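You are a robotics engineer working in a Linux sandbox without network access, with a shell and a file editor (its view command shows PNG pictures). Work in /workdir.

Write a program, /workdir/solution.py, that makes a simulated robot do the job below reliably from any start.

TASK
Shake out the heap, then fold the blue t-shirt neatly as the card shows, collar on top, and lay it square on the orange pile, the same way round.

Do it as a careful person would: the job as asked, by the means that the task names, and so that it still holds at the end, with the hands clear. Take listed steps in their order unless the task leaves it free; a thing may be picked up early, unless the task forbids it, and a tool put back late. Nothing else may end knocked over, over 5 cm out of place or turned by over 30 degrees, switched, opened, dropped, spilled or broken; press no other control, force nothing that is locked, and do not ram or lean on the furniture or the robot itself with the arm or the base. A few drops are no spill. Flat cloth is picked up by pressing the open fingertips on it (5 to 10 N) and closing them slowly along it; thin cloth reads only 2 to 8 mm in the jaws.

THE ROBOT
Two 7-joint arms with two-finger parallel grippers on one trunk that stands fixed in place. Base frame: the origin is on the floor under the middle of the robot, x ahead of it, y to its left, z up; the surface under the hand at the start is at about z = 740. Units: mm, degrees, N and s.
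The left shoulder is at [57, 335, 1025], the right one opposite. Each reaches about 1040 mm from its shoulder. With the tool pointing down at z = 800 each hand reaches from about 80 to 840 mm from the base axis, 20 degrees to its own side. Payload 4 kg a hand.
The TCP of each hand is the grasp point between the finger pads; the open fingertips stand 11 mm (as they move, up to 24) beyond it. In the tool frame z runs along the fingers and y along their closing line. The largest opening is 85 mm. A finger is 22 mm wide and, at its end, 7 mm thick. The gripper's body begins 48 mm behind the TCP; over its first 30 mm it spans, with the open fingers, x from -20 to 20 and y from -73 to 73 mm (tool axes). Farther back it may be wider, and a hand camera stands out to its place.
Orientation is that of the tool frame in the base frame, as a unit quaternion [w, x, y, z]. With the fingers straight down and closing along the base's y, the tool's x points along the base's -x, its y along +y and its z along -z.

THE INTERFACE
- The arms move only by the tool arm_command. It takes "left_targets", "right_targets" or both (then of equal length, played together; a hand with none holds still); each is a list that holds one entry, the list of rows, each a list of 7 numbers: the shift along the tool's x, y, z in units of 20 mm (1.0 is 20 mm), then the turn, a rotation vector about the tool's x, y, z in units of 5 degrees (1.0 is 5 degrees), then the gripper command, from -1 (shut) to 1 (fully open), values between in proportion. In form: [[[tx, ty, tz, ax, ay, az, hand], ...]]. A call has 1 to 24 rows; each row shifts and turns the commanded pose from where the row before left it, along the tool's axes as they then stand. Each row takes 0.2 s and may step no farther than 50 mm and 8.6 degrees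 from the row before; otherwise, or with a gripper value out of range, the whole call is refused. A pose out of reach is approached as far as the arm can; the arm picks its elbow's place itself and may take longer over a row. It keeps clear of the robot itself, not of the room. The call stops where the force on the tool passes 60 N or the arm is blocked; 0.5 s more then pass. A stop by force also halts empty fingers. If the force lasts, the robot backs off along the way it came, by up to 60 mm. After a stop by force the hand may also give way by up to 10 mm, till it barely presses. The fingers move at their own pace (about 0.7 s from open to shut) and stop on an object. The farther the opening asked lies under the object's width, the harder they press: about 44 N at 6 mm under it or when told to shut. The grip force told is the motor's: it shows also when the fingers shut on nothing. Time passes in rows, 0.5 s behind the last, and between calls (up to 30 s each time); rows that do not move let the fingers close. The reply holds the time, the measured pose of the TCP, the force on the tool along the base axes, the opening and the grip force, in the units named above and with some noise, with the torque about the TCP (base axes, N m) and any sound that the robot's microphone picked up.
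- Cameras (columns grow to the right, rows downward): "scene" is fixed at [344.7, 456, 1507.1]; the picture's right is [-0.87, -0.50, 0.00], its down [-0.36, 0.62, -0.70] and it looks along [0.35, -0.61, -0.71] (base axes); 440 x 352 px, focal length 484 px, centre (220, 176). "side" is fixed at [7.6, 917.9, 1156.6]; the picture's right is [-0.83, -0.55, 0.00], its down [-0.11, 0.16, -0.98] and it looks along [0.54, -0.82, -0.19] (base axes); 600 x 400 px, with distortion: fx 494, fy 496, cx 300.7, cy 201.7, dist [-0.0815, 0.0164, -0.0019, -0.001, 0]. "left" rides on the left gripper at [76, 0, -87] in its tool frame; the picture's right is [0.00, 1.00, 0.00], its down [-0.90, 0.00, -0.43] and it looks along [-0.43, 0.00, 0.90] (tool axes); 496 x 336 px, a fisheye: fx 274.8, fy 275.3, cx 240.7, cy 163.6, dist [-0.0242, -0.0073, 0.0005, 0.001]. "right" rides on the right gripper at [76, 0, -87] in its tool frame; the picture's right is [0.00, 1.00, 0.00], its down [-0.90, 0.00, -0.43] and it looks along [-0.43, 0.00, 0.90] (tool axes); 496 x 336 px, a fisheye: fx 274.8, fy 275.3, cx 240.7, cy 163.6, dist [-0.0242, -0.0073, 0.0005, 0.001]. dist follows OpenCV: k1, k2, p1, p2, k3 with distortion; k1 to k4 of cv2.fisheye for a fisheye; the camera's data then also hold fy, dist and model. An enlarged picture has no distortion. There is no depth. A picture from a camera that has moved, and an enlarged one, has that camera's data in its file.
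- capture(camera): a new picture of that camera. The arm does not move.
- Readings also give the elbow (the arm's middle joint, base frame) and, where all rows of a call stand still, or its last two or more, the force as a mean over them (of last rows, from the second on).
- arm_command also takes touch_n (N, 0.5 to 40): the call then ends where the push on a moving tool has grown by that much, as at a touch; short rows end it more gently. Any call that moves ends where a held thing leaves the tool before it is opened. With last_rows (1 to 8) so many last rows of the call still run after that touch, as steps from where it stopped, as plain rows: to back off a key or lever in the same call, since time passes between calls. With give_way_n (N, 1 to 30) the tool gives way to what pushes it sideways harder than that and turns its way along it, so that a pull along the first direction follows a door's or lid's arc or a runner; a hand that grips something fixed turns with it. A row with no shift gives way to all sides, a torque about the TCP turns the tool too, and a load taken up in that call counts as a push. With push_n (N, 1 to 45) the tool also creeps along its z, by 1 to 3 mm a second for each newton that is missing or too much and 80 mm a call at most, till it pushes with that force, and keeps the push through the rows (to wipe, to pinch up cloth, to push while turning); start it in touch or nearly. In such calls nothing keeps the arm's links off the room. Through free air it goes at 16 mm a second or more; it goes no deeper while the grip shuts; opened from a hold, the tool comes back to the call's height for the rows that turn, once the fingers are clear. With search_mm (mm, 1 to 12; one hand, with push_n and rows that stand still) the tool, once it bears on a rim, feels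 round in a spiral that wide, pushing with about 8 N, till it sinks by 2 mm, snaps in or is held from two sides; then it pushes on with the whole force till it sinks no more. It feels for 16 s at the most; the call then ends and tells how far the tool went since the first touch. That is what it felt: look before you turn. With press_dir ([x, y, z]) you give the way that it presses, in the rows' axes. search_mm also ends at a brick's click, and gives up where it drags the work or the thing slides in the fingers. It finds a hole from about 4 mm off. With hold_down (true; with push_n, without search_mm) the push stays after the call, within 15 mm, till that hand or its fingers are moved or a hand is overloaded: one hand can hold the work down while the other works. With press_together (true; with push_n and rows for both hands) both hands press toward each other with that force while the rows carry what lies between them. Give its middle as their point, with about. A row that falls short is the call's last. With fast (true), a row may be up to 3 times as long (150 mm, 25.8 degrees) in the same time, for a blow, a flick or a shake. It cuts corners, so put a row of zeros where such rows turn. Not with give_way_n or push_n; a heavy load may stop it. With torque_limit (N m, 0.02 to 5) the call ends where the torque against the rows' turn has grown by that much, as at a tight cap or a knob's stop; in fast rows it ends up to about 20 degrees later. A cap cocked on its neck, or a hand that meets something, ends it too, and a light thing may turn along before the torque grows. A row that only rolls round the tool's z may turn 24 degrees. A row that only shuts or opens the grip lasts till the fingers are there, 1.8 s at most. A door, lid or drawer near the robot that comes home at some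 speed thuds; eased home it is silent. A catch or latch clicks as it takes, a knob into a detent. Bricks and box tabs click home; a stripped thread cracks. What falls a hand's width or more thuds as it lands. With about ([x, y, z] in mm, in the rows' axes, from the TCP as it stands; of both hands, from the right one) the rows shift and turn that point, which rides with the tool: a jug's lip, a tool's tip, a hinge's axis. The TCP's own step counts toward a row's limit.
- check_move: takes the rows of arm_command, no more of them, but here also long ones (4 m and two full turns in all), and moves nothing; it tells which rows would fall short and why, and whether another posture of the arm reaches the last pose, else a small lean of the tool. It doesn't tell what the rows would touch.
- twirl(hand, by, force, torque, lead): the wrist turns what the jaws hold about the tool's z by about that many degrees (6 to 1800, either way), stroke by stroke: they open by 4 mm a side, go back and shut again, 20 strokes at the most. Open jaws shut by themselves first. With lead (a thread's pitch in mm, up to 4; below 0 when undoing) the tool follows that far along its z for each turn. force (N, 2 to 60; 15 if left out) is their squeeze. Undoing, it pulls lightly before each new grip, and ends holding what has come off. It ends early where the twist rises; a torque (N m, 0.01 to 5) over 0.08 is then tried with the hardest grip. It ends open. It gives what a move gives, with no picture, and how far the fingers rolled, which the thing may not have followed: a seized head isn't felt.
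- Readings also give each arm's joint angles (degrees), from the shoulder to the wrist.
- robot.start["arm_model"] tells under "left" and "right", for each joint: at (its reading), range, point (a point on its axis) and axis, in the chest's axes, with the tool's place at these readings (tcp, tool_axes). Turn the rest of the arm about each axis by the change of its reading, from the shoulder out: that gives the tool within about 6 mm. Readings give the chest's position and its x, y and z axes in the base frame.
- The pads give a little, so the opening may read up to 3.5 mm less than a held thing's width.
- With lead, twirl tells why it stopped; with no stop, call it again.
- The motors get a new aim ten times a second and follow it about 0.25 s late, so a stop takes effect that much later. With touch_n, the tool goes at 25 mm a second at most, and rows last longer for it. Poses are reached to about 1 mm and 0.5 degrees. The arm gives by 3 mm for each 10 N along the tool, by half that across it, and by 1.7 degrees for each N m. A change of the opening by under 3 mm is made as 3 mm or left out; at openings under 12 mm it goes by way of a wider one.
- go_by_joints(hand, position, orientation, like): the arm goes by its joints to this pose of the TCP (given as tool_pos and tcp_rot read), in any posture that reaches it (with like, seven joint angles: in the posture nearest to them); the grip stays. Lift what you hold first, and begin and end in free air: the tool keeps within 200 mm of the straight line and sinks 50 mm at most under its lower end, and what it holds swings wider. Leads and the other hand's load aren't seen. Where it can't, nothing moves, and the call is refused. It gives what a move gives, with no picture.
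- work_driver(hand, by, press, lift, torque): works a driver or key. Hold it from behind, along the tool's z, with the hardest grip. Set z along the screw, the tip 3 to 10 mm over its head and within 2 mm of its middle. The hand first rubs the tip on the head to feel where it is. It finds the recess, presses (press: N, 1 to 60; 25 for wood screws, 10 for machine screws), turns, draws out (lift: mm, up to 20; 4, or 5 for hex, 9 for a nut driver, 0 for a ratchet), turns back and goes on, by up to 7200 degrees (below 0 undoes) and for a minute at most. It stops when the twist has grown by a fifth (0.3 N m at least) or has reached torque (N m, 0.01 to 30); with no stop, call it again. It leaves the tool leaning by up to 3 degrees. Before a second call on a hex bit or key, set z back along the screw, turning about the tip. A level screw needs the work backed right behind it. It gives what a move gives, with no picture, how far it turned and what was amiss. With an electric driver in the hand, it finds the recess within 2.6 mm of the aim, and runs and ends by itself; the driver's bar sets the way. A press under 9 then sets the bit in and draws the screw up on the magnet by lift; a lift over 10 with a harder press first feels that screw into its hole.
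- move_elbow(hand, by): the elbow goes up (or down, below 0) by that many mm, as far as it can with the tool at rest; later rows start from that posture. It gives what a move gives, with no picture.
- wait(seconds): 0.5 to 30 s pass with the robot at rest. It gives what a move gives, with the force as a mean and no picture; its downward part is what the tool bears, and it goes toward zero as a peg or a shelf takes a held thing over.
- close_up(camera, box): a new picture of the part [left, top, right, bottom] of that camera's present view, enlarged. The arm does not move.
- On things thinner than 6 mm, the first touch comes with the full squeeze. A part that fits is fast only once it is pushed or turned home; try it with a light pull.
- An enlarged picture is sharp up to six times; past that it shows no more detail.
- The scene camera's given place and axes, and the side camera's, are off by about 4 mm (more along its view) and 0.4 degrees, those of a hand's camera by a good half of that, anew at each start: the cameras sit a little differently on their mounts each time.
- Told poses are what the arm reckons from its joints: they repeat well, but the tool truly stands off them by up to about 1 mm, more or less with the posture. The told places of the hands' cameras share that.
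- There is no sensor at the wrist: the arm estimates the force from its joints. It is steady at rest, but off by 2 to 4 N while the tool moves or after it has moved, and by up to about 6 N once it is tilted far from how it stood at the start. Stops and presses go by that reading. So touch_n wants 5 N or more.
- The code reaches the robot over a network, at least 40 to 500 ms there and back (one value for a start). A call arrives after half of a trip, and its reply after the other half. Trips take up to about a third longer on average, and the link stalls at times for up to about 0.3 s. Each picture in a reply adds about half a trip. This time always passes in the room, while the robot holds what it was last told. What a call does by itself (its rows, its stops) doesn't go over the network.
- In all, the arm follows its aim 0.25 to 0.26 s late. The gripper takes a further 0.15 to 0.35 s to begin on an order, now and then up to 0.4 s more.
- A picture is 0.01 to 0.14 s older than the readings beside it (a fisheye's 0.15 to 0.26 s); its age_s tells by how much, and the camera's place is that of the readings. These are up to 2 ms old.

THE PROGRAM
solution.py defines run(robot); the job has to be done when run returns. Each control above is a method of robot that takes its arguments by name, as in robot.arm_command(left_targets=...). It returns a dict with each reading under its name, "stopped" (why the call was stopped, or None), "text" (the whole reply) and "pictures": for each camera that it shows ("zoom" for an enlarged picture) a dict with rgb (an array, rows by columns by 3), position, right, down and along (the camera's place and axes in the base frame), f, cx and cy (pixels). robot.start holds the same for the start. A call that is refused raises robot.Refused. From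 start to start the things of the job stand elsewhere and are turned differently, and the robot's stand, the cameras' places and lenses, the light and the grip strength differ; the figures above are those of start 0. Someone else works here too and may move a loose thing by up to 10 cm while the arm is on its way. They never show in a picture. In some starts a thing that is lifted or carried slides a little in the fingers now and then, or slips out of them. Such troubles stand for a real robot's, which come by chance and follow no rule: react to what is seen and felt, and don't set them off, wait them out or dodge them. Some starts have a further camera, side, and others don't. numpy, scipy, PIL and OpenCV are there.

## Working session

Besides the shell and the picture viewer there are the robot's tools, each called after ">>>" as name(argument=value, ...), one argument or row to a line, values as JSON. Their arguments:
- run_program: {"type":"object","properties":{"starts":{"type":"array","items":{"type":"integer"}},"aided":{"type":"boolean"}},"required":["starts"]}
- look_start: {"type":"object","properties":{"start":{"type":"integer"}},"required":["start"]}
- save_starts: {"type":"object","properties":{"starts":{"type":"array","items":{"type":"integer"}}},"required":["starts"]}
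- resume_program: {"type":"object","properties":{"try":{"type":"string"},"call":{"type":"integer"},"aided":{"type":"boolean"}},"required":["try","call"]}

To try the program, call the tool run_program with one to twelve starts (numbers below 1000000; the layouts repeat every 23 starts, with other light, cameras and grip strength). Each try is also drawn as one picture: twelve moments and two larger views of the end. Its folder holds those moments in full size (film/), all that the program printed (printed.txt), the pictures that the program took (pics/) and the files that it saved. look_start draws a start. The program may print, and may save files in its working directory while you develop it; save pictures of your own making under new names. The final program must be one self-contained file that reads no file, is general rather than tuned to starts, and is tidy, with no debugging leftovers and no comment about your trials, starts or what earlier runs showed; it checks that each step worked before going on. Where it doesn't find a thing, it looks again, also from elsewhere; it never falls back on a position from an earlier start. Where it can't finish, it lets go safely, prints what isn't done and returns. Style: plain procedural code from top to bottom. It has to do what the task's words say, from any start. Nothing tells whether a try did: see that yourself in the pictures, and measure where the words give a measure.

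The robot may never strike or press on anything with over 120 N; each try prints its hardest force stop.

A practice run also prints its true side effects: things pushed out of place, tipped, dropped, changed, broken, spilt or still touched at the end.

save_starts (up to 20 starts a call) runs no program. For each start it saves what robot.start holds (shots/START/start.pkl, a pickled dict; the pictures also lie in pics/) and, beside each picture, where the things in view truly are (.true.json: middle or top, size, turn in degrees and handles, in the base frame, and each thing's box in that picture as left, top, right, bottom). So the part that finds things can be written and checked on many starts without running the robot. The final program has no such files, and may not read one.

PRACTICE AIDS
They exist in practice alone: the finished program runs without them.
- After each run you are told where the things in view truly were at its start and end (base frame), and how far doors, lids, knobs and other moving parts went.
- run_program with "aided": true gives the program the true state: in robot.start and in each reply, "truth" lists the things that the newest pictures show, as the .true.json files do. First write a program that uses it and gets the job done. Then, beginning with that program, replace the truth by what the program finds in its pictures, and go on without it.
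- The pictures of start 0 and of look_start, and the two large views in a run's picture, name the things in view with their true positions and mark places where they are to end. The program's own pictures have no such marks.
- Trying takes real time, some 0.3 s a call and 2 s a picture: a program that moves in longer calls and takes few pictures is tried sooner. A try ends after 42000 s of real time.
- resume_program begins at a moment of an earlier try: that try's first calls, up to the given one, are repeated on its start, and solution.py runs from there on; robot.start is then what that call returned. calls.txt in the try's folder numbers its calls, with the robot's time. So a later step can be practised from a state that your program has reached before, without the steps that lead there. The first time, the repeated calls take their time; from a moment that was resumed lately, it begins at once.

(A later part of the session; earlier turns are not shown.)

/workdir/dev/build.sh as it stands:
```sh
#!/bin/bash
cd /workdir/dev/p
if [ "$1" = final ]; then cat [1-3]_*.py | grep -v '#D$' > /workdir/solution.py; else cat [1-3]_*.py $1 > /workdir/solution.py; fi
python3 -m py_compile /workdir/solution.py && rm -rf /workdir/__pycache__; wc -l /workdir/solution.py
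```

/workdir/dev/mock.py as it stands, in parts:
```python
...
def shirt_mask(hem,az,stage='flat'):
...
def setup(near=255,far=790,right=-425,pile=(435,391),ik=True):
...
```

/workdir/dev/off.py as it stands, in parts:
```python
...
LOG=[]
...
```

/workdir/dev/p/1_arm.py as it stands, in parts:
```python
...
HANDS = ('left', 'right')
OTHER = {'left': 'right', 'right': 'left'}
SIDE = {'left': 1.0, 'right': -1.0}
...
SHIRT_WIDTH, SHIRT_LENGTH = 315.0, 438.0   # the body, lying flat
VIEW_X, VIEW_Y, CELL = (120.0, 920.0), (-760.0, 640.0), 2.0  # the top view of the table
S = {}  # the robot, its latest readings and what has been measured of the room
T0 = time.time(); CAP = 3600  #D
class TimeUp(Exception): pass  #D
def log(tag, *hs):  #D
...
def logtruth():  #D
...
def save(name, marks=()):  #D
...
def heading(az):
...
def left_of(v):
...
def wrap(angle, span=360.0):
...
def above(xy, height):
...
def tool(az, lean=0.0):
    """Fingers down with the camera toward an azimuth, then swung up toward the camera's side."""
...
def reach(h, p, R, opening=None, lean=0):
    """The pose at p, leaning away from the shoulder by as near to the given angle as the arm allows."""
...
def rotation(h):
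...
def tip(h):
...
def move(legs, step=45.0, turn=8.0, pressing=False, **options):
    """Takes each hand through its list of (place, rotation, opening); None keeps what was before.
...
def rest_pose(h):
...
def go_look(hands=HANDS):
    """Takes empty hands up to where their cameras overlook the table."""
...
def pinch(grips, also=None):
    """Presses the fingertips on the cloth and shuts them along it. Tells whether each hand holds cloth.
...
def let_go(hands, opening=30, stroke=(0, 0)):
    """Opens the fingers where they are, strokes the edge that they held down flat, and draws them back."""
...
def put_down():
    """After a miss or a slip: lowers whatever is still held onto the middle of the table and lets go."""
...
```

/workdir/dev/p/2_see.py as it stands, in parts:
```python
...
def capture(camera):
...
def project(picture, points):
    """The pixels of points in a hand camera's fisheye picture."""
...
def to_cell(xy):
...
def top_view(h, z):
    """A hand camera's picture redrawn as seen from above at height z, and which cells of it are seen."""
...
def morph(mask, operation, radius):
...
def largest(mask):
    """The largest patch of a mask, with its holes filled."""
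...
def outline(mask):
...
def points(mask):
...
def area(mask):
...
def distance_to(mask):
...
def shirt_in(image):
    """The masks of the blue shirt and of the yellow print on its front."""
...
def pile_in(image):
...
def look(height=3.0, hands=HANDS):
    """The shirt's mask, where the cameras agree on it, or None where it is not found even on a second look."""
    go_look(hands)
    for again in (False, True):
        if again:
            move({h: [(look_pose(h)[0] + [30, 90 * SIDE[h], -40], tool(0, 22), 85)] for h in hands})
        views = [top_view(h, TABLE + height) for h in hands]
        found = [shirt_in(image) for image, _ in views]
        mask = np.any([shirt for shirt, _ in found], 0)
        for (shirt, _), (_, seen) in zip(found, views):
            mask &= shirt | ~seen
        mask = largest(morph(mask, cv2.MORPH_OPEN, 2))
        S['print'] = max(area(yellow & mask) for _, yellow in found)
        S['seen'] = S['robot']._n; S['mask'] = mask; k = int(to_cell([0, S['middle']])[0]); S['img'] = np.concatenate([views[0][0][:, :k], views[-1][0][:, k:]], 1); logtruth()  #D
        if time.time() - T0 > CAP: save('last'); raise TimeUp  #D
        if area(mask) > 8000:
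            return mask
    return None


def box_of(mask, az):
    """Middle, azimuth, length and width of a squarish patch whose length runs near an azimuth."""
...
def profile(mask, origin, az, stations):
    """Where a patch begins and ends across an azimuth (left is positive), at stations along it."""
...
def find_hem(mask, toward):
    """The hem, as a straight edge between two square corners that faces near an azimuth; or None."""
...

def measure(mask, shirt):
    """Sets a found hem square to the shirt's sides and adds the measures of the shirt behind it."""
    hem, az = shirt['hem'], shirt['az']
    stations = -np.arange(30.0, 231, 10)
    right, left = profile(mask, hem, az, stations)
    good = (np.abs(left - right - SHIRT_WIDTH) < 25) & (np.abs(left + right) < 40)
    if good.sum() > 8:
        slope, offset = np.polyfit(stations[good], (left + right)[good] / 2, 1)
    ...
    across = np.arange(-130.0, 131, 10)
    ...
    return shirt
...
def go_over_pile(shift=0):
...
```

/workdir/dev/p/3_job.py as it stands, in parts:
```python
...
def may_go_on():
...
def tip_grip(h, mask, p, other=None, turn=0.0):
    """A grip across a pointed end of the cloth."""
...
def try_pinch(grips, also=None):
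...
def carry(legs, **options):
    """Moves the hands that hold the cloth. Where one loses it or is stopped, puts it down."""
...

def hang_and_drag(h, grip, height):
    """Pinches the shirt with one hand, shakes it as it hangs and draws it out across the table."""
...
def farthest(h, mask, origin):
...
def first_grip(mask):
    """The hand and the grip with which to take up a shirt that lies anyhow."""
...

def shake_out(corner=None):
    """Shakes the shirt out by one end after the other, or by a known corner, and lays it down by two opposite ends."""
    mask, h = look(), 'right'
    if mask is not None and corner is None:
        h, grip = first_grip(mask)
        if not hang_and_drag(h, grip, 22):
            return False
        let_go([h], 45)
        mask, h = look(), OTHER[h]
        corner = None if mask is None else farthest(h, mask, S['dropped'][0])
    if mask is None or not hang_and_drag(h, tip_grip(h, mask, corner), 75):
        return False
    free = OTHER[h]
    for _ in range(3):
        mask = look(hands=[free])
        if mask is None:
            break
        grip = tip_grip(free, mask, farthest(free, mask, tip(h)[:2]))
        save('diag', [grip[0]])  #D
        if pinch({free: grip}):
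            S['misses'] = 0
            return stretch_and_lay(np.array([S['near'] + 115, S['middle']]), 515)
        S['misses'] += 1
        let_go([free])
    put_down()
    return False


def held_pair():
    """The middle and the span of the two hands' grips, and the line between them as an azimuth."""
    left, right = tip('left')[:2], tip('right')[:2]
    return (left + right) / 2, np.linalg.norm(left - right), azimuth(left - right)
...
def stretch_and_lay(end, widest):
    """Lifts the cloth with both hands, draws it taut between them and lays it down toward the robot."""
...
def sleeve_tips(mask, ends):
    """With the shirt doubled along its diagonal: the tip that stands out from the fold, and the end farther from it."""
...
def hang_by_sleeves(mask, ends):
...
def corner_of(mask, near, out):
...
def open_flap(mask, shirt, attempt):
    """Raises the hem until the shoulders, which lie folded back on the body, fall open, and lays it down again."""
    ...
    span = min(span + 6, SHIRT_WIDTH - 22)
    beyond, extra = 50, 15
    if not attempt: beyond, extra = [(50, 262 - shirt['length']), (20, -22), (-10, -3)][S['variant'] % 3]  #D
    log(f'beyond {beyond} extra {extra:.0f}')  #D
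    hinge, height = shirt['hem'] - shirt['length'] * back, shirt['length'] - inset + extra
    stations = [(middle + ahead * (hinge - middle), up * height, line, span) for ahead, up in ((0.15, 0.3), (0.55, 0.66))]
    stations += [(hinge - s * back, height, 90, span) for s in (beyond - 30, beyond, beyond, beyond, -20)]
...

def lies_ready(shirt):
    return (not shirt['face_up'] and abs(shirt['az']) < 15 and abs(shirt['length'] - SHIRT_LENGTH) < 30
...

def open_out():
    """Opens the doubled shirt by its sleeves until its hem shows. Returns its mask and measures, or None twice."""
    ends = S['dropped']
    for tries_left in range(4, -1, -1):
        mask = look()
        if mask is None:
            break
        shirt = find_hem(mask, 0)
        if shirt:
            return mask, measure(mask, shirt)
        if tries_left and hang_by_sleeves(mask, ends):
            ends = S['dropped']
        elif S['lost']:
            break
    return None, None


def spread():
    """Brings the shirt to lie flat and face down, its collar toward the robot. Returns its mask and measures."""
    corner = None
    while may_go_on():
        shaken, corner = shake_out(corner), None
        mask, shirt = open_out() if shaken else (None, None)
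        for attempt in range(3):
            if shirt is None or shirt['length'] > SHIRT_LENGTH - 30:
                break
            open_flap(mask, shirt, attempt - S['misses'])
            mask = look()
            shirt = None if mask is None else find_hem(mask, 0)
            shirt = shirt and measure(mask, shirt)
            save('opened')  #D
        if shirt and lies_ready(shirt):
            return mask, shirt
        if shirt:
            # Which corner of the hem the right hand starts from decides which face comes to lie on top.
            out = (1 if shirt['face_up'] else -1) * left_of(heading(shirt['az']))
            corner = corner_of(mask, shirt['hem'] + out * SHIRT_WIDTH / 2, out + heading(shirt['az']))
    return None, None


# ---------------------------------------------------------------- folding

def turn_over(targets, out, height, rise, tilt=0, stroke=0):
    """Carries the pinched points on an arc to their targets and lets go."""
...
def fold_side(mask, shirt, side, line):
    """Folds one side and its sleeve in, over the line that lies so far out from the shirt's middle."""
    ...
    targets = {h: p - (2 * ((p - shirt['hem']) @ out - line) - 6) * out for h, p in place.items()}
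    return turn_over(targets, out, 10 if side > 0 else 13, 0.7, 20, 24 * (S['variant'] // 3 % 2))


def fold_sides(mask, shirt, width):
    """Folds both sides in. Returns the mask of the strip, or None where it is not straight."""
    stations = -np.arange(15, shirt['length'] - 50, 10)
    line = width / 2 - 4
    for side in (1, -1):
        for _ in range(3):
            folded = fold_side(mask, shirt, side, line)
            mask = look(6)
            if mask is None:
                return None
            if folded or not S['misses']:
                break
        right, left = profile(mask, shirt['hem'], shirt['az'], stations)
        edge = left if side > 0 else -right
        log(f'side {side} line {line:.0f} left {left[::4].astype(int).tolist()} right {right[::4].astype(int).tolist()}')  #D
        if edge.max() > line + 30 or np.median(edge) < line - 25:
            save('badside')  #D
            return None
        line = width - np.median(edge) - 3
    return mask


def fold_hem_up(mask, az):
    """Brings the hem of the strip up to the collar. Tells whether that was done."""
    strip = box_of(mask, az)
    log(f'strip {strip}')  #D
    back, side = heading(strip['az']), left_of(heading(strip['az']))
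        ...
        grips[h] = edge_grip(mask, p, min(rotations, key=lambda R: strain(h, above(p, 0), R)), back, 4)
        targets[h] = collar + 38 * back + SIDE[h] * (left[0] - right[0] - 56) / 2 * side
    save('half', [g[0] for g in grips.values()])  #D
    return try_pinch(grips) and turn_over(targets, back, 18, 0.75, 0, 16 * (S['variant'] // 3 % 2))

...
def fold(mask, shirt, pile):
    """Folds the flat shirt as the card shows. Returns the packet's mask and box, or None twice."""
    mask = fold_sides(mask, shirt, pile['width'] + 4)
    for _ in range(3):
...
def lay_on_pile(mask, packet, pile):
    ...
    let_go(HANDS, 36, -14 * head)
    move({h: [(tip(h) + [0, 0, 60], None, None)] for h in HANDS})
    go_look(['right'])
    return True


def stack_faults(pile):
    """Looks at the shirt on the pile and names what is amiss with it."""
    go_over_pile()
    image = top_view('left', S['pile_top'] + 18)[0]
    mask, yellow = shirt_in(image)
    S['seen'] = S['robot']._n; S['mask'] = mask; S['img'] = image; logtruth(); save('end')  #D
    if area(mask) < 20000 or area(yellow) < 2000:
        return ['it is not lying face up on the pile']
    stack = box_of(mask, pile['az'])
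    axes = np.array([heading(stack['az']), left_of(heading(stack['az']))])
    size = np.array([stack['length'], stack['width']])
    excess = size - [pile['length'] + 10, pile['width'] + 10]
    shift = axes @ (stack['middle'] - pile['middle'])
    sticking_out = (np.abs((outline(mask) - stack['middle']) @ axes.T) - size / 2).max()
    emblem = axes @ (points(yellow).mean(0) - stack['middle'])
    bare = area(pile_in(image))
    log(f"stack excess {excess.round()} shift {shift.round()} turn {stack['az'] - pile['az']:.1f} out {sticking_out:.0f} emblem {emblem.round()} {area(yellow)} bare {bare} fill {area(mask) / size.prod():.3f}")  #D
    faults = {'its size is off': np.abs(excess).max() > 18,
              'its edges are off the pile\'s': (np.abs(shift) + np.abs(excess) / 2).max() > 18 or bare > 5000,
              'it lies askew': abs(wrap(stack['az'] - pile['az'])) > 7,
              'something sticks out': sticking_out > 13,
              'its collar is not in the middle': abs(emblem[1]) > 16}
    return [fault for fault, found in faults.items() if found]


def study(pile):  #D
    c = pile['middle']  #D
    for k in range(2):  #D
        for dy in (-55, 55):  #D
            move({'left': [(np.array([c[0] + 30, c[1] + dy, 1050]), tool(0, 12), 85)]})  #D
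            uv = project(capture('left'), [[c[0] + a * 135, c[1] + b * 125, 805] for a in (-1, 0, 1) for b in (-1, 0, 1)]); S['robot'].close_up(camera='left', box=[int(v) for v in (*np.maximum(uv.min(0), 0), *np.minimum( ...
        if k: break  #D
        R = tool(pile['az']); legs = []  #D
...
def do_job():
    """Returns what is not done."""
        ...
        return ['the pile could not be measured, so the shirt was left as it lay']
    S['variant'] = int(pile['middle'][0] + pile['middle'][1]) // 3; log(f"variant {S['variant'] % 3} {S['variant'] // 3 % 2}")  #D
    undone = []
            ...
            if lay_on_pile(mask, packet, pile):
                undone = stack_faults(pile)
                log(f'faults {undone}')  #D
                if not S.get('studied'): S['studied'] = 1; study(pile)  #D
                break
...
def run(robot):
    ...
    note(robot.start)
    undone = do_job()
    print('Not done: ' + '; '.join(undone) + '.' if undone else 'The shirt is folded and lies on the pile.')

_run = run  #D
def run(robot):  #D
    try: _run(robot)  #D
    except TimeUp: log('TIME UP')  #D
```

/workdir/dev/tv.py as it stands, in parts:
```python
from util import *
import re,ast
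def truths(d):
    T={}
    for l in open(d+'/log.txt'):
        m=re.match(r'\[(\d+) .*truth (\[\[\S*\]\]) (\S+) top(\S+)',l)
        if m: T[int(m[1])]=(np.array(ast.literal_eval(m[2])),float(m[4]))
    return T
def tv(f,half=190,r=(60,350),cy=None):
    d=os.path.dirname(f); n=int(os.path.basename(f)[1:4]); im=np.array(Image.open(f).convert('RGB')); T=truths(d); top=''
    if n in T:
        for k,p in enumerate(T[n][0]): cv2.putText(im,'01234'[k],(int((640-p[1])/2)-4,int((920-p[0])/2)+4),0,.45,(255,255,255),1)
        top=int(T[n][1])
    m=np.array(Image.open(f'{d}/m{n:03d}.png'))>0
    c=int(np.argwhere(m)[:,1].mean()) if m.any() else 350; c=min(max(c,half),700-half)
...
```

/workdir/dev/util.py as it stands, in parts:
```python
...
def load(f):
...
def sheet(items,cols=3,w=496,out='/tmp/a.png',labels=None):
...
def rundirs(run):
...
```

```bash
cd /workdir/dev; grep -h "pile " ../runs/020_start23/log.txt; cat > stacks.py <<'E'
import sys,re; sys.path.insert(0,'/workdir/dev')
from off import *
def stacks(runs,cols=7,w=260,last=False):
  L=[];N=[]
  for run in runs:
   for d in rundirs(run):
    fs=sorted(glob.glob(d+'/v*_end.png'))
    for f in fs[-1:] if last else fs:
        m=np.array(Image.open(d+'/m'+os.path.basename(f)[1:4]+'.png'))>0
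        t=open(d+'/log.txt').read()
        pl=re.findall(r'pile \[\s*(\S+)\s+(\S+)\s*\] az (\S+) (\d+) x (\d+)',t) or re.findall(r"pile \{'middle': array\(\[\s*(\S+?)\s*,\s*(\S+?)\s*\]\), 'az': np.float64\((\S+)\), 'length': np.float64\((\S+)\), 'width': np.float64\((\S+)\)",t)
        x,y,az,pL,pW=map(float,pl[-1])
        mid=np.array([x,y]); 
        if not m.any(): continue
        rel=outline(m)
        (c,sz,a)=cv2.minAreaRect(rel.astype(np.float32)); turn=wrap(a-az,90)
        out=[]
        for k in range(4):
            A=az+turn+90*k; half=[pL+10,pW+10][k%2]/2; ww=[pW,pL][k%2]/2
            e=profile(m,mid,A-90,np.arange(-ww+25,ww-24,4))[1]
            ext=((rel-mid)@heading(A)).max()
            out.append(f"{np.median(e)-half:+3.0f}/{ext-np.median(e):2.0f}/{np.median(e)-e.min():2.0f}")
        print(d.split('start')[-1],os.path.basename(f)[1:4],f'turn {turn:+5.1f}',np.round(sorted(sz)),f'fill {area(m)/sz[0]/sz[1]:.3f}',*out)
        im=np.array(Image.open(f).convert('RGB'))
        u,v=np.meshgrid(np.arange(150,-150,-1.),np.arange(160,-160,-1.))
        P=mid+v[...,None]*heading(az)+u[...,None]*left_of(heading(az)); c=to_cell(P).astype(np.float32)
        o=cv2.remap(im,c[...,0],c[...,1],cv2.INTER_CUBIC); cv2.rectangle(o,(150-94,160-114),(150+94,160+114),(255,0,0),1)
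        L.append(o);N.append(d.split('start')[-1]+' '+os.path.basename(f)[1:4])
  sheet(L,cols=cols,w=w,labels=N)
E
python3 -c "
from stacks import *
stacks([20,23])"
```

```text
[12 31s 32r] pile {'middle': array([437.68615122, 392.90590021]), 'az': np.float64(-3.310114690681928), 'length': np.float64(217.86783746516323), 'width': np.float64(176.63021518864218)} [122. 129. 144. 151. 159. 161.]
[80 247s 3266r] pile {'middle': array([437.3602375 , 392.06384997]), 'az': np.float64(-3.4588017956726276), 'length': np.float64(217.95454407807847), 'width': np.float64(176.70501938381827)} [119. 130. 143. 133. 152. 160.]
23 090 turn  +0.4 [203. 230.] fill 0.909  -4/ 7/ 5  +6/ 3/ 9  -2/ 1/ 4  +5/ 3/ 4
24 088 turn +16.6 [200. 222.] fill 0.888  -8/ 3/18  -6/ 6/20  -6/ 5/ 9  +8/ 4/ 4
27 089 turn  +1.6 [206. 229.] fill 0.893 -12/11/ 7  +5/ 5/ 6  -0/ 2/ 6  +6/ 4/ 8
29 089 turn  +3.0 [193. 224.] fill 0.912  -3/ 8/ 5  +0/ 2/ 5  -9/ 2/ 7  -2/ 7/ 2
31 095 turn +34.4 [209. 333.] fill 0.695  +3/20/136 -35/14/23 +64/16/79 +11/27/34
32 081 turn  +1.0 [196. 222.] fill 0.871  -1/ 7/ 3  +0/ 1/ 3 -32/21/ 3  +4/ 3/ 6
35 089 turn  +2.2 [190. 222.] fill 0.822 -24/13/ 4 -12/ 7/10  -2/ 3/ 8  -3/ 8/ 6
35 106 turn  +1.2 [189. 222.] fill 0.837 -18/ 9/ 6 -10/ 7/ 9  -2/ 1/ 6  -4/ 6/ 8
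38 087 turn  -0.1 [188. 238.] fill 0.849  +0/10/24  -7/ 2/ 9  -3/ 1/ 4  +3/ 2/148
38 104 turn  -0.1 [188. 240.] fill 0.906  +3/ 9/27  -8/ 3/11  -3/ 1/ 4  +3/ 2/ 5
42 081 turn  +3.8 [196. 231.] fill 0.830 -12/12/ 6  +3/ 5/ 4  +1/ 2/ 3  -3/ 5/ 5
42 098 turn  +4.0 [197. 231.] fill 0.833 -10/11/ 6  +4/ 4/ 5  +2/ 1/28  -2/ 5/ 5
46 087 turn  +4.2 [208. 220.] fill 0.787 -12/ 9/20  +6/ 9/32  -7/ 4/21  +2/ 5/16
46 104 turn  +8.9 [203. 216.] fill 0.808  -8/ 6/18  +6/ 8/15 -36/15/ 7  +6/11/22
```

View /tmp/a.png

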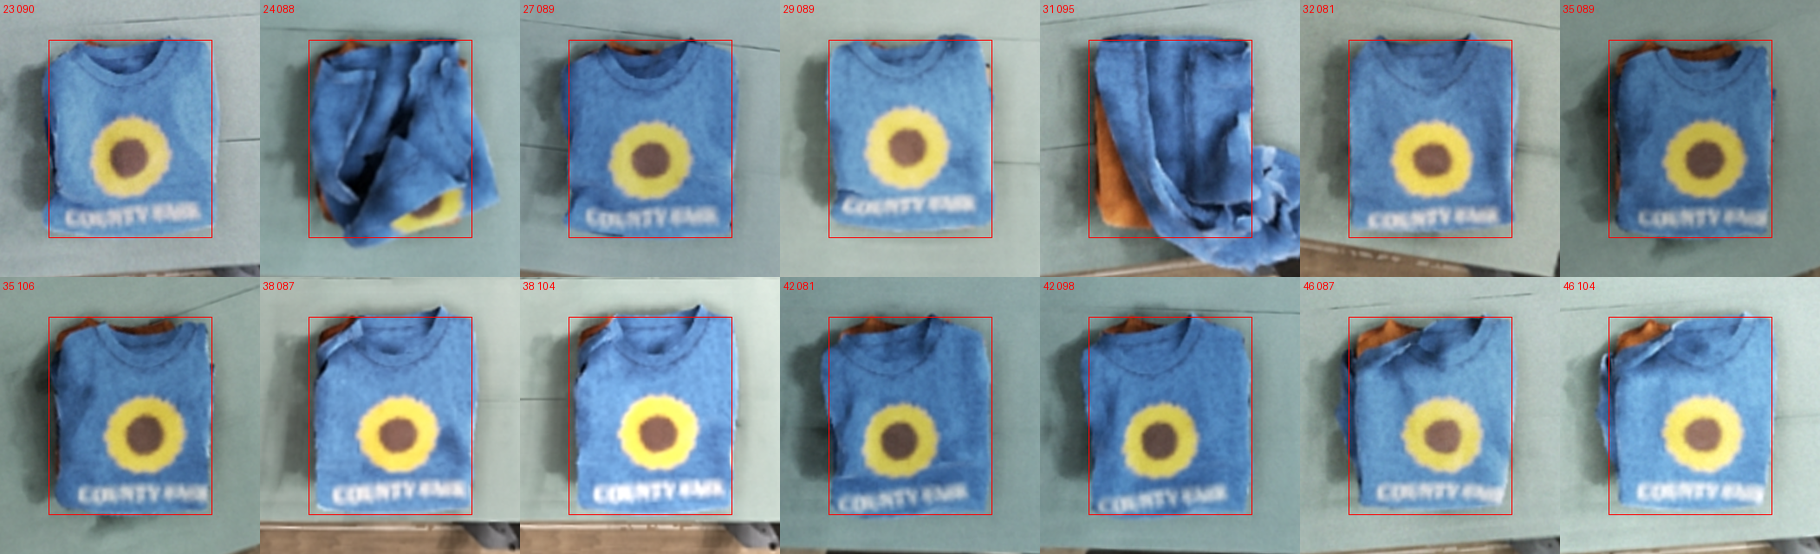

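```bash
cd /workdir/dev; cp -r p p_v23; python3 - <<'E'
import re
def sub(f,a,b):
    s=open(f).read(); assert s.count(a)==1,(f,a[:60],s.count(a)); open(f,'w').write(s.replace(a,b))
def func(f,name,new):
    s=open(f).read(); m=re.search(r'^def '+name+r'\(.*?(?=^def |^# ----|^_run|\Z)',s,re.S|re.M); assert m,name
    open(f,'w').write(s[:m.start()]+(new.strip('\n')+'\n\n\n' if new else '')+s[m.end():])
open('ed.py','w').write('''import re
def sub(f,a,b):
    f='/workdir/dev/p/'+{1:'1_arm.py',2:'2_see.py',3:'3_job.py'}[f]
    s=open(f).read(); assert s.count(a)==1,(f,a[:60],s.count(a)); open(f,'w').write(s.replace(a,b))
def func(f,name,new):
    f='/workdir/dev/p/'+{1:'1_arm.py',2:'2_see.py',3:'3_job.py'}[f]
    s=open(f).read(); m=re.search(r'^def '+name+r'\\(.*?(?=^def |^# ----|^_run|\\Z)',s,re.S|re.M); assert m,name
    open(f,'w').write(s[:m.start()]+(new.strip('\\n')+'\\n\\n\\n' if new else '')+s[m.end():])
''')
E
python3 - <<'E'
from ed import *
sub(2,"""        mask = np.any([shirt for shirt, _ in found], 0)
        for (shirt, _), (_, seen) in zip(found, views):
            mask &= shirt | ~seen
        mask = largest(morph(mask, cv2.MORPH_OPEN, 2))
""","""        depth = sum(seen * (np.minimum(distance_to(~shirt), 6) - distance_to(shirt))
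                    for (shirt, _), (_, seen) in zip(found, views))
        mask = largest(morph(depth > 0.1, cv2.MORPH_OPEN, 2))
""")
sub(2,"def measure(mask, shirt):",'''def find_collar(mask, hem, az, width):
    """Fits the outline of collar and shoulders. Returns how far left its middle lies, and whether it lies open."""
    across = np.arange(-width / 2, width / 2 + 1, 4.0)
    shape = np.where(np.abs(across) < 44, 17 * ((across / 44) ** 2 - 1), 0.45 * (44 - np.abs(across)))
    fits = []
    for offset in range(-30, 31, 2):
        rest = profile(mask, hem, az + 90, across + offset)[1] - shape
        line = np.polyfit(across, rest, 1)
        fits.append(((rest - np.polyval(line, across)).std(), offset, line[0]))
    misfit, offset, slope = min(fits)
    log(f'collar {offset} misfit {misfit:.1f} slope {slope:.2f}')  #D
    return offset, misfit < 4.2 and abs(slope) < 0.2


def measure(mask, shirt):''')
func(3,'hang_and_drag','''
def hang_and_drag(h, grip):
    """Pinches the shirt with one hand, shakes it as it hangs and draws it out across the table."""
    save('tail', [grip[0]])  #D
    if not try_pinch({h: grip}, {OTHER[h]: rest_pose(OTHER[h])}):
        return False
    if h == 'right':
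        end = np.array([S['near'] + 190, S['right'] + 60])
        start = np.array([600, end[1] + 590])
    else:
        end = np.array([S['near'] + 130, S['pile_edge'] - 80])
        start = np.array([590, max(end[1] - 540, -350)])
    top, R = above(start, 570), tool(-45 * SIDE[h], 52)
    if not carry({h: [reach(h, tip(h) + [0, 0, 130], rotation(h)), (top, reach(h, top + [0, 0, 80], R)[1], None)]}):
        return False
    if not carry({h: [(top + [0, 0, z], None, None) for z in (70, 70, 0, 0) * 3]}, step=100, fast=True):
        return False
    log('hang', h)  #D
    return carry({h: [reach(h, above(end, 22), tool(-45 * SIDE[h]))]}, step=49)
''')
func(3,'shake_out','''
def shake_out(corner=None):
    """Shakes the shirt out by one end after the other, or by a known corner, and lays it down by two opposite ends."""
    for count in range(2 if corner is None else 0):
        mask = look()
        if mask is None:
            return False
        h, grip = ('right', tip_grip('right', mask, farthest('right', mask, S['dropped'][0]))) if count else first_grip(mask)
        if not hang_and_drag(h, grip):
            return False
        let_go([h], 45)
    mask = look()
    if mask is None:
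        return False
    corner = farthest('right', mask, S['dropped'][0]) if corner is None else corner
    if not hang_and_drag('right', tip_grip('right', mask, corner)):
        return False
    for _ in range(3):
        mask = look(hands=['left'])
        if mask is None:
            break
        grip = tip_grip('left', mask, farthest('left', mask, tip('right')[:2]))
        save('diag', [grip[0]])  #D
        if pinch({'left': grip}):
            S['misses'] = 0
            return stretch_and_lay(np.array([S['near'] + 115, S['middle']]), 515)
        S['misses'] += 1
        let_go(['left'])
    put_down()
    return False
''')
sub(3,"""    beyond, extra = 50, 15
    if not attempt: beyond, extra = [(50, 262 - shirt['length']), (20, -22), (-10, -3)][S['variant'] % 3]  #D
    log(f'beyond {beyond} extra {extra:.0f}')  #D
    hinge, height = shirt['hem'] - shirt['length'] * back, shirt['length'] - inset + extra
""","""    # The hem stays so low that the sleeves hardly leave the table, and leans the body over the fold instead.
    hinge, height, lying = shirt['hem'] - shirt['length'] * back, 245, 20 - 10 * attempt
    S['variant'] += 1; lying -= 14 * (S['variant'] % 2)  #D
    raised = max(shirt['length'], 290) - 17 - lying
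    beyond = min(np.sqrt(raised ** 2 - height ** 2) - lying, hinge[0] - 190)
    log(f'beyond {beyond:.0f} extra {lying:.0f}')  #D
""")
func(3,'lies_ready','''
def lies_ready(mask, shirt):
    """Whether the shirt lies flat and face down. As time runs on, sleeves that are tucked in a little will do."""
    return (not shirt['face_up'] and abs(shirt['az']) < 15 and abs(shirt['length'] - SHIRT_LENGTH) < 36
            and shirt['hem_waves'] < 22 and shirt['side_waves'] < 50
            and find_collar(mask, shirt['hem'], shirt['az'], 200)[1]
            and min(shirt['sleeves']) > (225 if S['t'] < 700 else 195))
''')
func(3,'open_out','''
def open_out():
    """Opens the doubled shirt by its sleeves until its hem shows.

    Returns its mask and measures; where no hem shows, None twice and a corner to begin again from, if there is one.
    """
    ends = S['dropped']
    lifts = 2 if np.linalg.norm(ends[0] - ends[1]) > 450 else 0  # a shorter fold is not the diagonal
    for _ in range(5):
        mask = look()
        if mask is None:
            break
        shirt = find_hem(mask, 0)
        if shirt:
            return mask, measure(mask, shirt), None
        if not lifts:
            save('apex', [sleeve_tips(mask, ends)[1]])  #D
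            return None, None, sleeve_tips(mask, ends)[1]
        if hang_by_sleeves(mask, ends):
            ends, lifts = S['dropped'], lifts - 1
        elif S['lost']:
            break
    return None, None, None
''')
func(3,'spread','''
def spread():
    """Brings the shirt to lie flat and face down, its collar toward the robot. Returns its mask and measures."""
    corner = None
    for turn in range(1, 30):
        if not may_go_on():
            break
        mask, shirt, corner = open_out() if shake_out(corner) else (None, None, None)
        if turn % 4 == 0:
            corner = None
        for attempt in range(3):
            if shirt is None or shirt['length'] > SHIRT_LENGTH - 75:
                break
            open_flap(mask, shirt, max(attempt - S['misses'], 0))
            mask = look()
            shirt = None if mask is None else find_hem(mask, 0)
            shirt = shirt and measure(mask, shirt)
            save('opened')  #D
        if shirt and lies_ready(mask, shirt):
            return mask, shirt
        if shirt:
            # Which corner of the hem the right hand starts from decides which face comes to lie on top.
            out = (1 if shirt['face_up'] else -1) * left_of(heading(shirt['az']))
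            corner = corner_of(mask, shirt['hem'] + out * SHIRT_WIDTH / 2, out + heading(shirt['az']))
    return None, None
''')
sub(3,"0.7, 20, 24 * (S['variant'] // 3 % 2))","0.7, 20, 24)")
sub(3,"0.75, 0, 16 * (S['variant'] // 3 % 2))","0.75, 0, 16)")
func(3,'fold_sides','''
def fold_sides(mask, shirt, width):
    """Folds both sides in. Returns the mask of the strip, or None where it is not straight with the collar in its middle."""
    shirt['az'] -= np.degrees(find_collar(mask, shirt['hem'], shirt['az'], 200)[0] / shirt['length'])
    stations = -np.arange(15, shirt['length'] - 50, 10)
    line = width / 2 - 4
    for side in (1, -1):
        for _ in range(3):
            folded = fold_side(mask, shirt, side, line)
            mask = look(6)
            if mask is None:
                return None
            if folded or not S['misses']:
                break
        right, left = profile(mask, shirt['hem'], shirt['az'], stations)
        edge = left if side > 0 else -right
        log(f'side {side} line {line:.0f} left {left[::4].astype(int).tolist()} right {right[::4].astype(int).tolist()}')  #D
        if edge.max() > width / 2 + 27 or np.median(edge) < width / 2 - 25:
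            save('badside')  #D
            return None
        line += 0.3 * (width / 2 - np.median(edge[-15:]))
    offset, lies_open = find_collar(mask, shirt['hem'], shirt['az'], 112)
    left, right = np.median(left[-15:]), np.median(right[-15:])
    log(f'sides off {offset - (left + right) / 2:.0f} wide {left - right - width:.0f} {lies_open}')  #D
    return mask if lies_open and abs(offset - (left + right) / 2) < 16 and abs(left - right - width) < 20 else None
''')
sub(3,"""        targets[h] = collar + 38 * back + SIDE[h]""","""        targets[h] = collar + (38 + max(SHIRT_LENGTH - 6 - strip['length'], 0)) * back + SIDE[h]""")
sub(3,"fold_sides(mask, shirt, pile['width'] + 4)","fold_sides(mask, shirt, pile['width'])")
sub(3,"""    move({h: [(tip(h) + [0, 0, 60], None, None)] for h in HANDS})
    go_look(['right'])
    return True
""",'''    move({h: [(tip(h) + [0, 0, 60], None, None)] for h in HANDS})
    go_look(['right'])
    return True


def pat_down(pile):
    """Pats the top of the pile flat with the open fingers."""
    places = [pile['middle'] + along * heading(pile['az']) + across * heading(pile['az'] + 90)
              for along in (65, 0, -65) for across in (-28, 28)]
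    move({'left': [reach('left', np.array([*p, S['pile_top'] + z]), tool(wrap(pile['az'], 180)), 85)
                   for p in places for z in (55, 25, 5, 5, 55)]})
''')
func(3,'stack_faults','''
def stack_faults(pile):
    """Looks at the shirt on the pile and names what is amiss with it."""
    go_over_pile()
    image = top_view('left', S['pile_top'] + 18)[0]
    (mask, yellow), bare = shirt_in(image), pile_in(image)
    S['pile_gap'] = np.minimum(S['pile_gap'], distance_to(bare))
    S['seen'] = S['robot']._n; S['mask'] = mask; S['img'] = image; logtruth(); save('end')  #D
    if area(mask) < 20000 or area(yellow) < 2000:
        return ['it is not lying face up on the pile']
    turn = wrap(cv2.minAreaRect(outline(mask).astype(np.float32))[2] - pile['az'], 90)
    axes = np.array([heading(pile['az'] + turn), heading(pile['az'] + turn + 90)])
    ends = np.percentile((points(mask) - pile['middle']) @ axes.T, [0, 2, 98, 100], axis=0)
    size = np.array([pile['length'], pile['width']]) + 12  # with the rounded edges, which lie in shadow
    excess, shift = ends[3] - ends[0] - size, (ends[3] + ends[0]) / 2
    sticking_out = np.diff(ends, axis=0)[::2].max() - 4
    emblem = axes @ (points(yellow).mean(0) - pile['middle']) - shift
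    log(f"stack excess {excess.round()} shift {shift.round()} turn {turn:.1f} out {sticking_out:.0f} {np.diff(ends, axis=0)[::2].round().tolist()} emblem {emblem.round()} {area(yellow)} bare {area(bare)}")  #D
    faults = {'its size is off': np.abs(excess).max() > 18,
              'its edges are off those of the pile': (np.abs(shift) + np.abs(excess) / 2).max() > 18 or area(bare) > 5000,
              'it lies askew': abs(turn) > 7,
              'something sticks out': sticking_out > 14,
              'its collar is not in the middle': abs(emblem[1]) > 16 or emblem[0] > 0}
    return [fault for fault, found in faults.items() if found]
''')
func(3,'study','''
def study(pile):  #D
    c = pile['middle']  #D
    for dy in (-55, 55):  #D
        move({'left': [(np.array([c[0] + 30, c[1] + dy, 1050]), tool(0, 12), 85)]})  #D
        uv = project(capture('left'), [[c[0] + a * 135, c[1] + b * 125, 805] for a in (-1, 0, 1) for b in (-1, 0, 1)]); S['robot'].close_up(camera='left', box=[int(v) for v in (*np.maximum(uv.min(0), 0), *np.minimum(uv.max(0), [496, 336]))])  #D
''')
sub(3,"""                undone = stack_faults(pile)
""","""                pat_down(pile)
                undone = stack_faults(pile)
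""")
sub(3,"""S['variant'] = int(pile['middle'][0] + pile['middle'][1]) // 3; log(f"variant {S['variant'] % 3} {S['variant'] // 3 % 2}")  #D""","""S['variant'] = int(pile['middle'][0] * 1000)  #D""")
sub(3,"if not S.get('studied'): S['studied'] = 1; study(pile)  #D","study(pile)  #D")
sub(3,"""    undone = do_job()
    print(""","""    try:
        undone = do_job()
    except robot.Refused as refusal:
        undone = [f'the job was broken off, as the robot refused a move ({refusal})']
    put_down()
    go_look([h for h in HANDS if tip(h)[2] < 1000])
    print(""")
sub(1,"CAP = 3600","CAP = 6000")
E
./build.sh; cat mock.py | head -60; grep -n "def go_look" -A18 p/1_arm.py
```

```text
1127 /workdir/solution.py
from off import *
import kin
from scipy.spatial.transform import Rotation as Rot
class Mock:
    _n=0
    class Refused(Exception): pass
    def __init__(s,ik=True):
        s.t=0; s.ik=ik; s.q={h:np.array([10,10,-19,51,10,107,-25.]) for h in HANDS}; s.w={h:85 for h in HANDS}
        s.P={h:kin.fk(h,s.q[h])[:2] for h in HANDS}; s.worst=[]
    def rep(s):
        r=dict(stopped=None,text='',t=s.t,pictures={'scene':None,'left':None,'right':None})
        for h in HANDS:
            p,R=s.P[h]; x,y,z,w=Rot.from_matrix(R).as_quat()
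            r.update({h+'_tool_pos':p.tolist(),h+'_tcp_rot':[w,x,y,z],h+'_grip_width':max(s.w[h],3),h+'_wrist_force':[0,0,0],h+'_joint angles':s.q[h].tolist()})
        return r
    def capture(s,camera): return s.rep()
    def go_by_joints(s,hand,position,orientation,like):
        w,x,y,z=orientation; s.P[hand]=np.array(position),Rot.from_quat([x,y,z,w]).as_matrix(); s.q[hand]=kin.ik(hand,*s.P[hand],np.array(like,float))[0]; s.t+=5; return s.rep()
    def arm_command(s,left_targets=None,right_targets=None,fast=False,**o):
        s._n+=1; T={h:t[0] for h,t in (('left',left_targets),('right',right_targets)) if t}
        n={len(t) for t in T.values()}; assert len(n)==1; n=n.pop(); assert 1<=n<=24
        bad=[];mind=999;minj6=999;j7=0
        for i in range(n):
            for h,t in T.items():
                r=np.array(t[i]); k=3 if fast else 1
                assert np.linalg.norm(r[:3])*20<=50*k and np.linalg.norm(r[3:6])*5<=8.6*k and -1<=r[6]<=1,r
                p,R=s.P[h]; s.P[h]=p+R@r[:3]*20,R@Rot.from_rotvec(np.radians(r[3:6]*5)).as_matrix(); s.w[h]=(r[6]+1)*42.5
                if s.ik:
                    s.q[h],e=kin.ik(h,*s.P[h],s.q[h]); minj6=min(minj6,s.q[h][5]); j7=max(j7,abs(s.q[h][6]))
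                    if e>3: bad.append((h[0],i,int(e)))
            if s.ik:
                pts={}
                for h in HANDS:
                    p,R,J=kin.fk(h,s.q[h]); pts[h]=np.concatenate([np.linspace(J[3],J[5],6),np.linspace(J[5],p-80*R[:,2],6)])
                mind=min(mind,np.linalg.norm(pts['left'][:,None]-pts['right'][None],axis=2).min())
        s.t+=0.2*n+0.7
        if s.ik: print(f'  call {s._n} rows {n} t{s.t:.0f}',*[f'{h[0]}{np.round(s.P[h][0]).astype(int).tolist()} j{np.round(s.q[h]).astype(int).tolist()}'.replace(', ',',') for h in T],f'gap {mind:.0f} j6min {minj6:.0f} j7max {j7:.0f}','BAD %s'%bad[:4] if bad else '')
        return s.rep()
def shirt_mask(hem,az,stage='flat'):
    P={'flat':[(0,158),(-261,160),(-254,203),(-338,247),(-410,150),(-438,60),(-430,0)],'d':[(0,158),(-230,160),(-315,250),(-317,0)],
       'strip':[(0,93),(-420,93),(-438,60),(-430,0)],'packet':[(-218,93),(-420,93),(-438,60),(-430,0)]}[stage]
    P=np.array(P+[(a,-b) for a,b in P[::-1]],float); xy=np.array(hem)+P@np.array([heading(az),left_of(heading(az))])
    m=np.zeros((400,700),np.uint8); cv2.fillPoly(m,[np.rint(to_cell(xy)*8).astype(np.int32)],1,shift=3); return m>0
def setup(near=255,far=790,right=-425,pile=(435,391),ik=True):
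    r=Mock(ik); S.update(robot=r,aim={},opening={h:85 for h in HANDS},misses=0,knocks=0,variant=0,pile_top=780,near=near,far=far,right=right,print=0); note(r.rep())
    m=np.zeros((400,700),np.uint8); a,b=to_cell([[pile[0]+110,pile[1]+90],[pile[0]-110,pile[1]-90]]).astype(int); m[a[1]:b[1],a[0]:b[0]]=1; note_pile(m>0)
    X.log=lambda t,*a:print(t[:200]); X.save=lambda *a:None; go_look(); return r
223:def go_look(hands=HANDS):
224-    """Takes empty hands up to where their cameras overlook the table."""
225-    legs = {}
226-    for h in hands:
227-        p, goal = tip(h), look_pose(h)
228-        if p[2] < 1000:
229-            halfway = np.array([490, (p[1] + goal[0][1]) / 2, 1020])
230-            legs[h] = [(p + [0, 0, 30], None, None), (halfway, tool(0, 5), None), goal]
231-        else:
232-            legs[h] = [(None, None, None), (None, None, None), goal]
233-    if any(np.linalg.norm(tip(h) - look_pose(h)[0]) > 10 or S[h + '_grip_width'] < 80 for h in hands):
234-        move(legs, step=49, turn=8.5)
235-    for h in hands:
236-        j = S[h + '_joint angles']
237-        if j[1] < -8 or j[5] < 0 or max(abs(j[2]), abs(j[4]), abs(j[6])) > 100 or np.linalg.norm(tip(h) - look_pose(h)[0]) > 20:
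238-            go_home(h)
239-
240-
241-def pinch(grips, also=None):
```

```bash
cd /workdir/dev; python3 - <<'E'
from mock import *
print(distance_to(np.zeros((400,700),bool)).max())
for hem,L,fy in (((735,0),340,0),((660,-100),340,-100),((640,-60),300,-60)):
    r=setup(pile=(435,fy+390)); m=shirt_mask(hem,0,'d'); s=measure(m,find_hem(m,0)); s['length']=L
    open_flap(m,s,0)
r=setup(); go_over_pile(); pat_down(dict(middle=np.array([435,391.]),az=10)); go_over_pile()
E
```

```text
inf
  call 1 rows 3 t1 l[445,159,1290] j[15,13,-20,48,12,108,-30] r[445,-221,1290] j[6,9,-17,53,8,106,-20] gap 380 j6min 106 j7max 30 
hem misfit 2.7 az 0.0
measure hem=[734.0, -0.0] az=0.0 misfit=3.0 length=316.0 hem_waves=0.0 side_waves=12.0 shoulders=[316.0, 316.0] sleeves=[250.0, 250.0] face_up=False
  call 2 rows 20 t6 l[714,141,764] j[12,62,-13,59,18,53,-27] r[714,-141,764] j[12,62,-12,59,16,53,-26] gap 282 j6min 52 j7max 29 
pinch
beyond 195 extra 6
  call 3 rows 9 t8 l[462,144,947] j[11,25,-20,95,10,61,-34] r[462,-144,947] j[12,25,-18,95,9,61,-33] gap 284 j6min 58 j7max 34 
  call 4 rows 24 t14 l[711,144,774] j[10,63,-14,53,15,61,-23] r[711,-144,774] j[11,63,-13,53,13,61,-23] gap 288 j6min 60 j7max 46 
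laid
  call 5 rows 7 t16 l[709,145,817] j[10,60,-15,52,14,65,-23] r[709,-145,817] j[11,60,-13,52,13,65,-22] gap 292 j6min 61 j7max 23 
  call 1 rows 4 t2 l[445,134,1290] j[19,15,-21,46,14,110,-33] r[445,-246,1290] j[2,7,-16,55,6,106,-16] gap 380 j6min 106 j7max 33 
hem misfit 2.7 az 0.0
measure hem=[661.0, -100.0] az=0.0 misfit=3.0 length=319.0 hem_waves=0.0 side_waves=12.0 shoulders=[319.0, 319.0] sleeves=[249.0, 249.0] face_up=False
  call 2 rows 20 t6 l[643,41,763] j[20,64,-16,55,16,63,-35] r[643,-241,763] j[3,55,-10,73,11,52,-16] gap 282 j6min 52 j7max 37 
pinch
beyond 131 extra 6
  call 3 rows 7 t8 l[425,44,940] j[24,28,-21,92,11,62,-48] r[425,-244,940] j[1,17,-15,108,5,55,-19] gap 285 j6min 53 j7max 48 
  call 4 rows 24 t14 l[711,47,774] j[19,69,-16,40,16,68,-30] r[711,-242,774] j[4,60,-9,60,10,57,-13] gap 282 j6min 56 j7max 69 
laid
  call 5 rows 7 t16 l[709,48,817] j[19,66,-16,39,16,72,-29] r[708,-243,817] j[3,57,-10,59,9,61,-13] gap 292 j6min 57 j7max 30 
  call 1 rows 3 t1 l[445,144,1290] j[18,14,-20,47,13,109,-32] r[445,-236,1290] j[4,8,-16,54,7,106,-17] gap 380 j6min 106 j7max 32 
hem misfit 2.7 az 0.0
measure hem=[641.0, -60.0] az=0.0 misfit=3.0 length=319.0 hem_waves=0.0 side_waves=12.0 shoulders=[319.0, 319.0] sleeves=[249.0, 249.0] face_up=False
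  call 2 rows 20 t6 l[623,81,763] j[17,59,-15,66,16,57,-33] r[623,-201,763] j[7,54,-11,77,12,50,-21] gap 282 j6min 50 j7max 34 
pinch
beyond 123 extra 6
  call 3 rows 6 t8 l[468,84,926] j[18,31,-19,90,11,61,-41] r[468,-204,926] j[6,24,-15,100,8,56,-24] gap 285 j6min 52 j7max 41 
  call 4 rows 24 t13 l[711,87,774] j[15,66,-15,46,15,65,-27] r[711,-202,774] j[7,61,-10,58,11,58,-17] gap 288 j6min 56 j7max 58 
laid
  call 5 rows 7 t16 l[709,88,817] j[15,63,-15,45,15,69,-27] r[708,-203,817] j[7,58,-11,57,10,62,-17] gap 292 j6min 58 j7max 27 
  call 1 rows 3 t1 l[445,160,1290] j[15,13,-20,48,12,108,-29] r[445,-220,1290] j[6,9,-18,53,8,106,-20] gap 380 j6min 106 j7max 29 
  call 2 rows 7 t3 l[467,393,1129] j[-14,8,-5,84,-1,81,9] gap 414 j6min 81 j7max 24 
  call 3 rows 23 t9 l[440,363,809] j[-7,31,-3,117,3,32,-7] gap 594 j6min 32 j7max 7 
  call 4 rows 24 t14 l[366,407,859] j[-17,18,-3,126,1,36,3] gap 594 j6min 25 j7max 9 
  call 5 rows 8 t17 l[467,393,1129] j[-15,8,-6,84,-1,81,9] gap 606 j6min 42 j7max 9 /workdir/solution.py:374: RuntimeWarning: overflow encountered in multiply
  return CELL * cv2.distanceTransform((~mask).astype(np.uint8), cv2.DIST_L2, 5)
```

```bash
cd /workdir/dev; python3 - <<'E'
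from ed import *
sub(2,"    return CELL * cv2.distanceTransform((~mask).astype(np.uint8), cv2.DIST_L2, 5)","    return CELL * np.minimum(cv2.distanceTransform((~mask).astype(np.uint8), cv2.DIST_L2, 5), 1000)")
E
./build.sh; python3 - <<'E'
from off import *
import re
# dry check of the new seeing code on saved pictures
def setcam(f):
    p=load(f); pos=p['position']; yv=p['right']; al=p['along']; dn=p['down']
    xv=-0.9028*dn-0.43*al; xv/=np.linalg.norm(xv); zv=np.cross(xv,yv); Rm=np.array([xv,yv,zv]).T
    X.rotation=lambda h:Rm; X.tip=lambda h:pos-Rm@np.array([76,0,-87-24.]); return p
d='/workdir/runs/023_start35/pics/'
X.go_look=lambda *a:None; X.go_over_pile=lambda *a:None; X.save=lambda *a:None; X.T0=1e12
X.capture=lambda h:setcam(d+{'left':'079_left','right':'080_right'}[h]+'.png')
m=look(); s=measure(m,find_hem(m,0)); print(lies_ready(m,s))
X.capture=lambda h:setcam(d+{'left':'093_left','right':'094_right'}[h]+'.png')
m=look(6); print(box_of(m,0),find_collar(m,s['hem'],s['az'],112))
X.capture=lambda h:setcam(d+'115_left.png')
print(stack_faults(dict(middle=np.array([477,405.]),az=-18.9,length=221,width=180)))
print(*LOG,sep='\n')
E
```

```text
1127 /workdir/solution.py
True
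{'middle': array([528.62554031,   5.91739081]), 'az': np.float64(0.3305009254486575), 'length': np.float64(415.9993423286892), 'width': np.float64(168.0260459293007)} (10, np.True_)
[]
hem misfit 3.1 az 2.0
measure hem=[729.0, -3.0] az=2.0 misfit=3.0 length=416.0 hem_waves=8.0 side_waves=38.0 shoulders=[385.0, 399.0] sleeves=[245.0, 245.0] face_up=False
collar -4 misfit 3.9 slope -0.05
collar 10 misfit 1.5 slope -0.07
stack excess [-12.  -3.] shift [-5. -5.] turn 2.3 out 8 [[7.0, 11.0], [12.0, 8.0]] emblem [-18. -11.] 3520.0 bare 292.0
```

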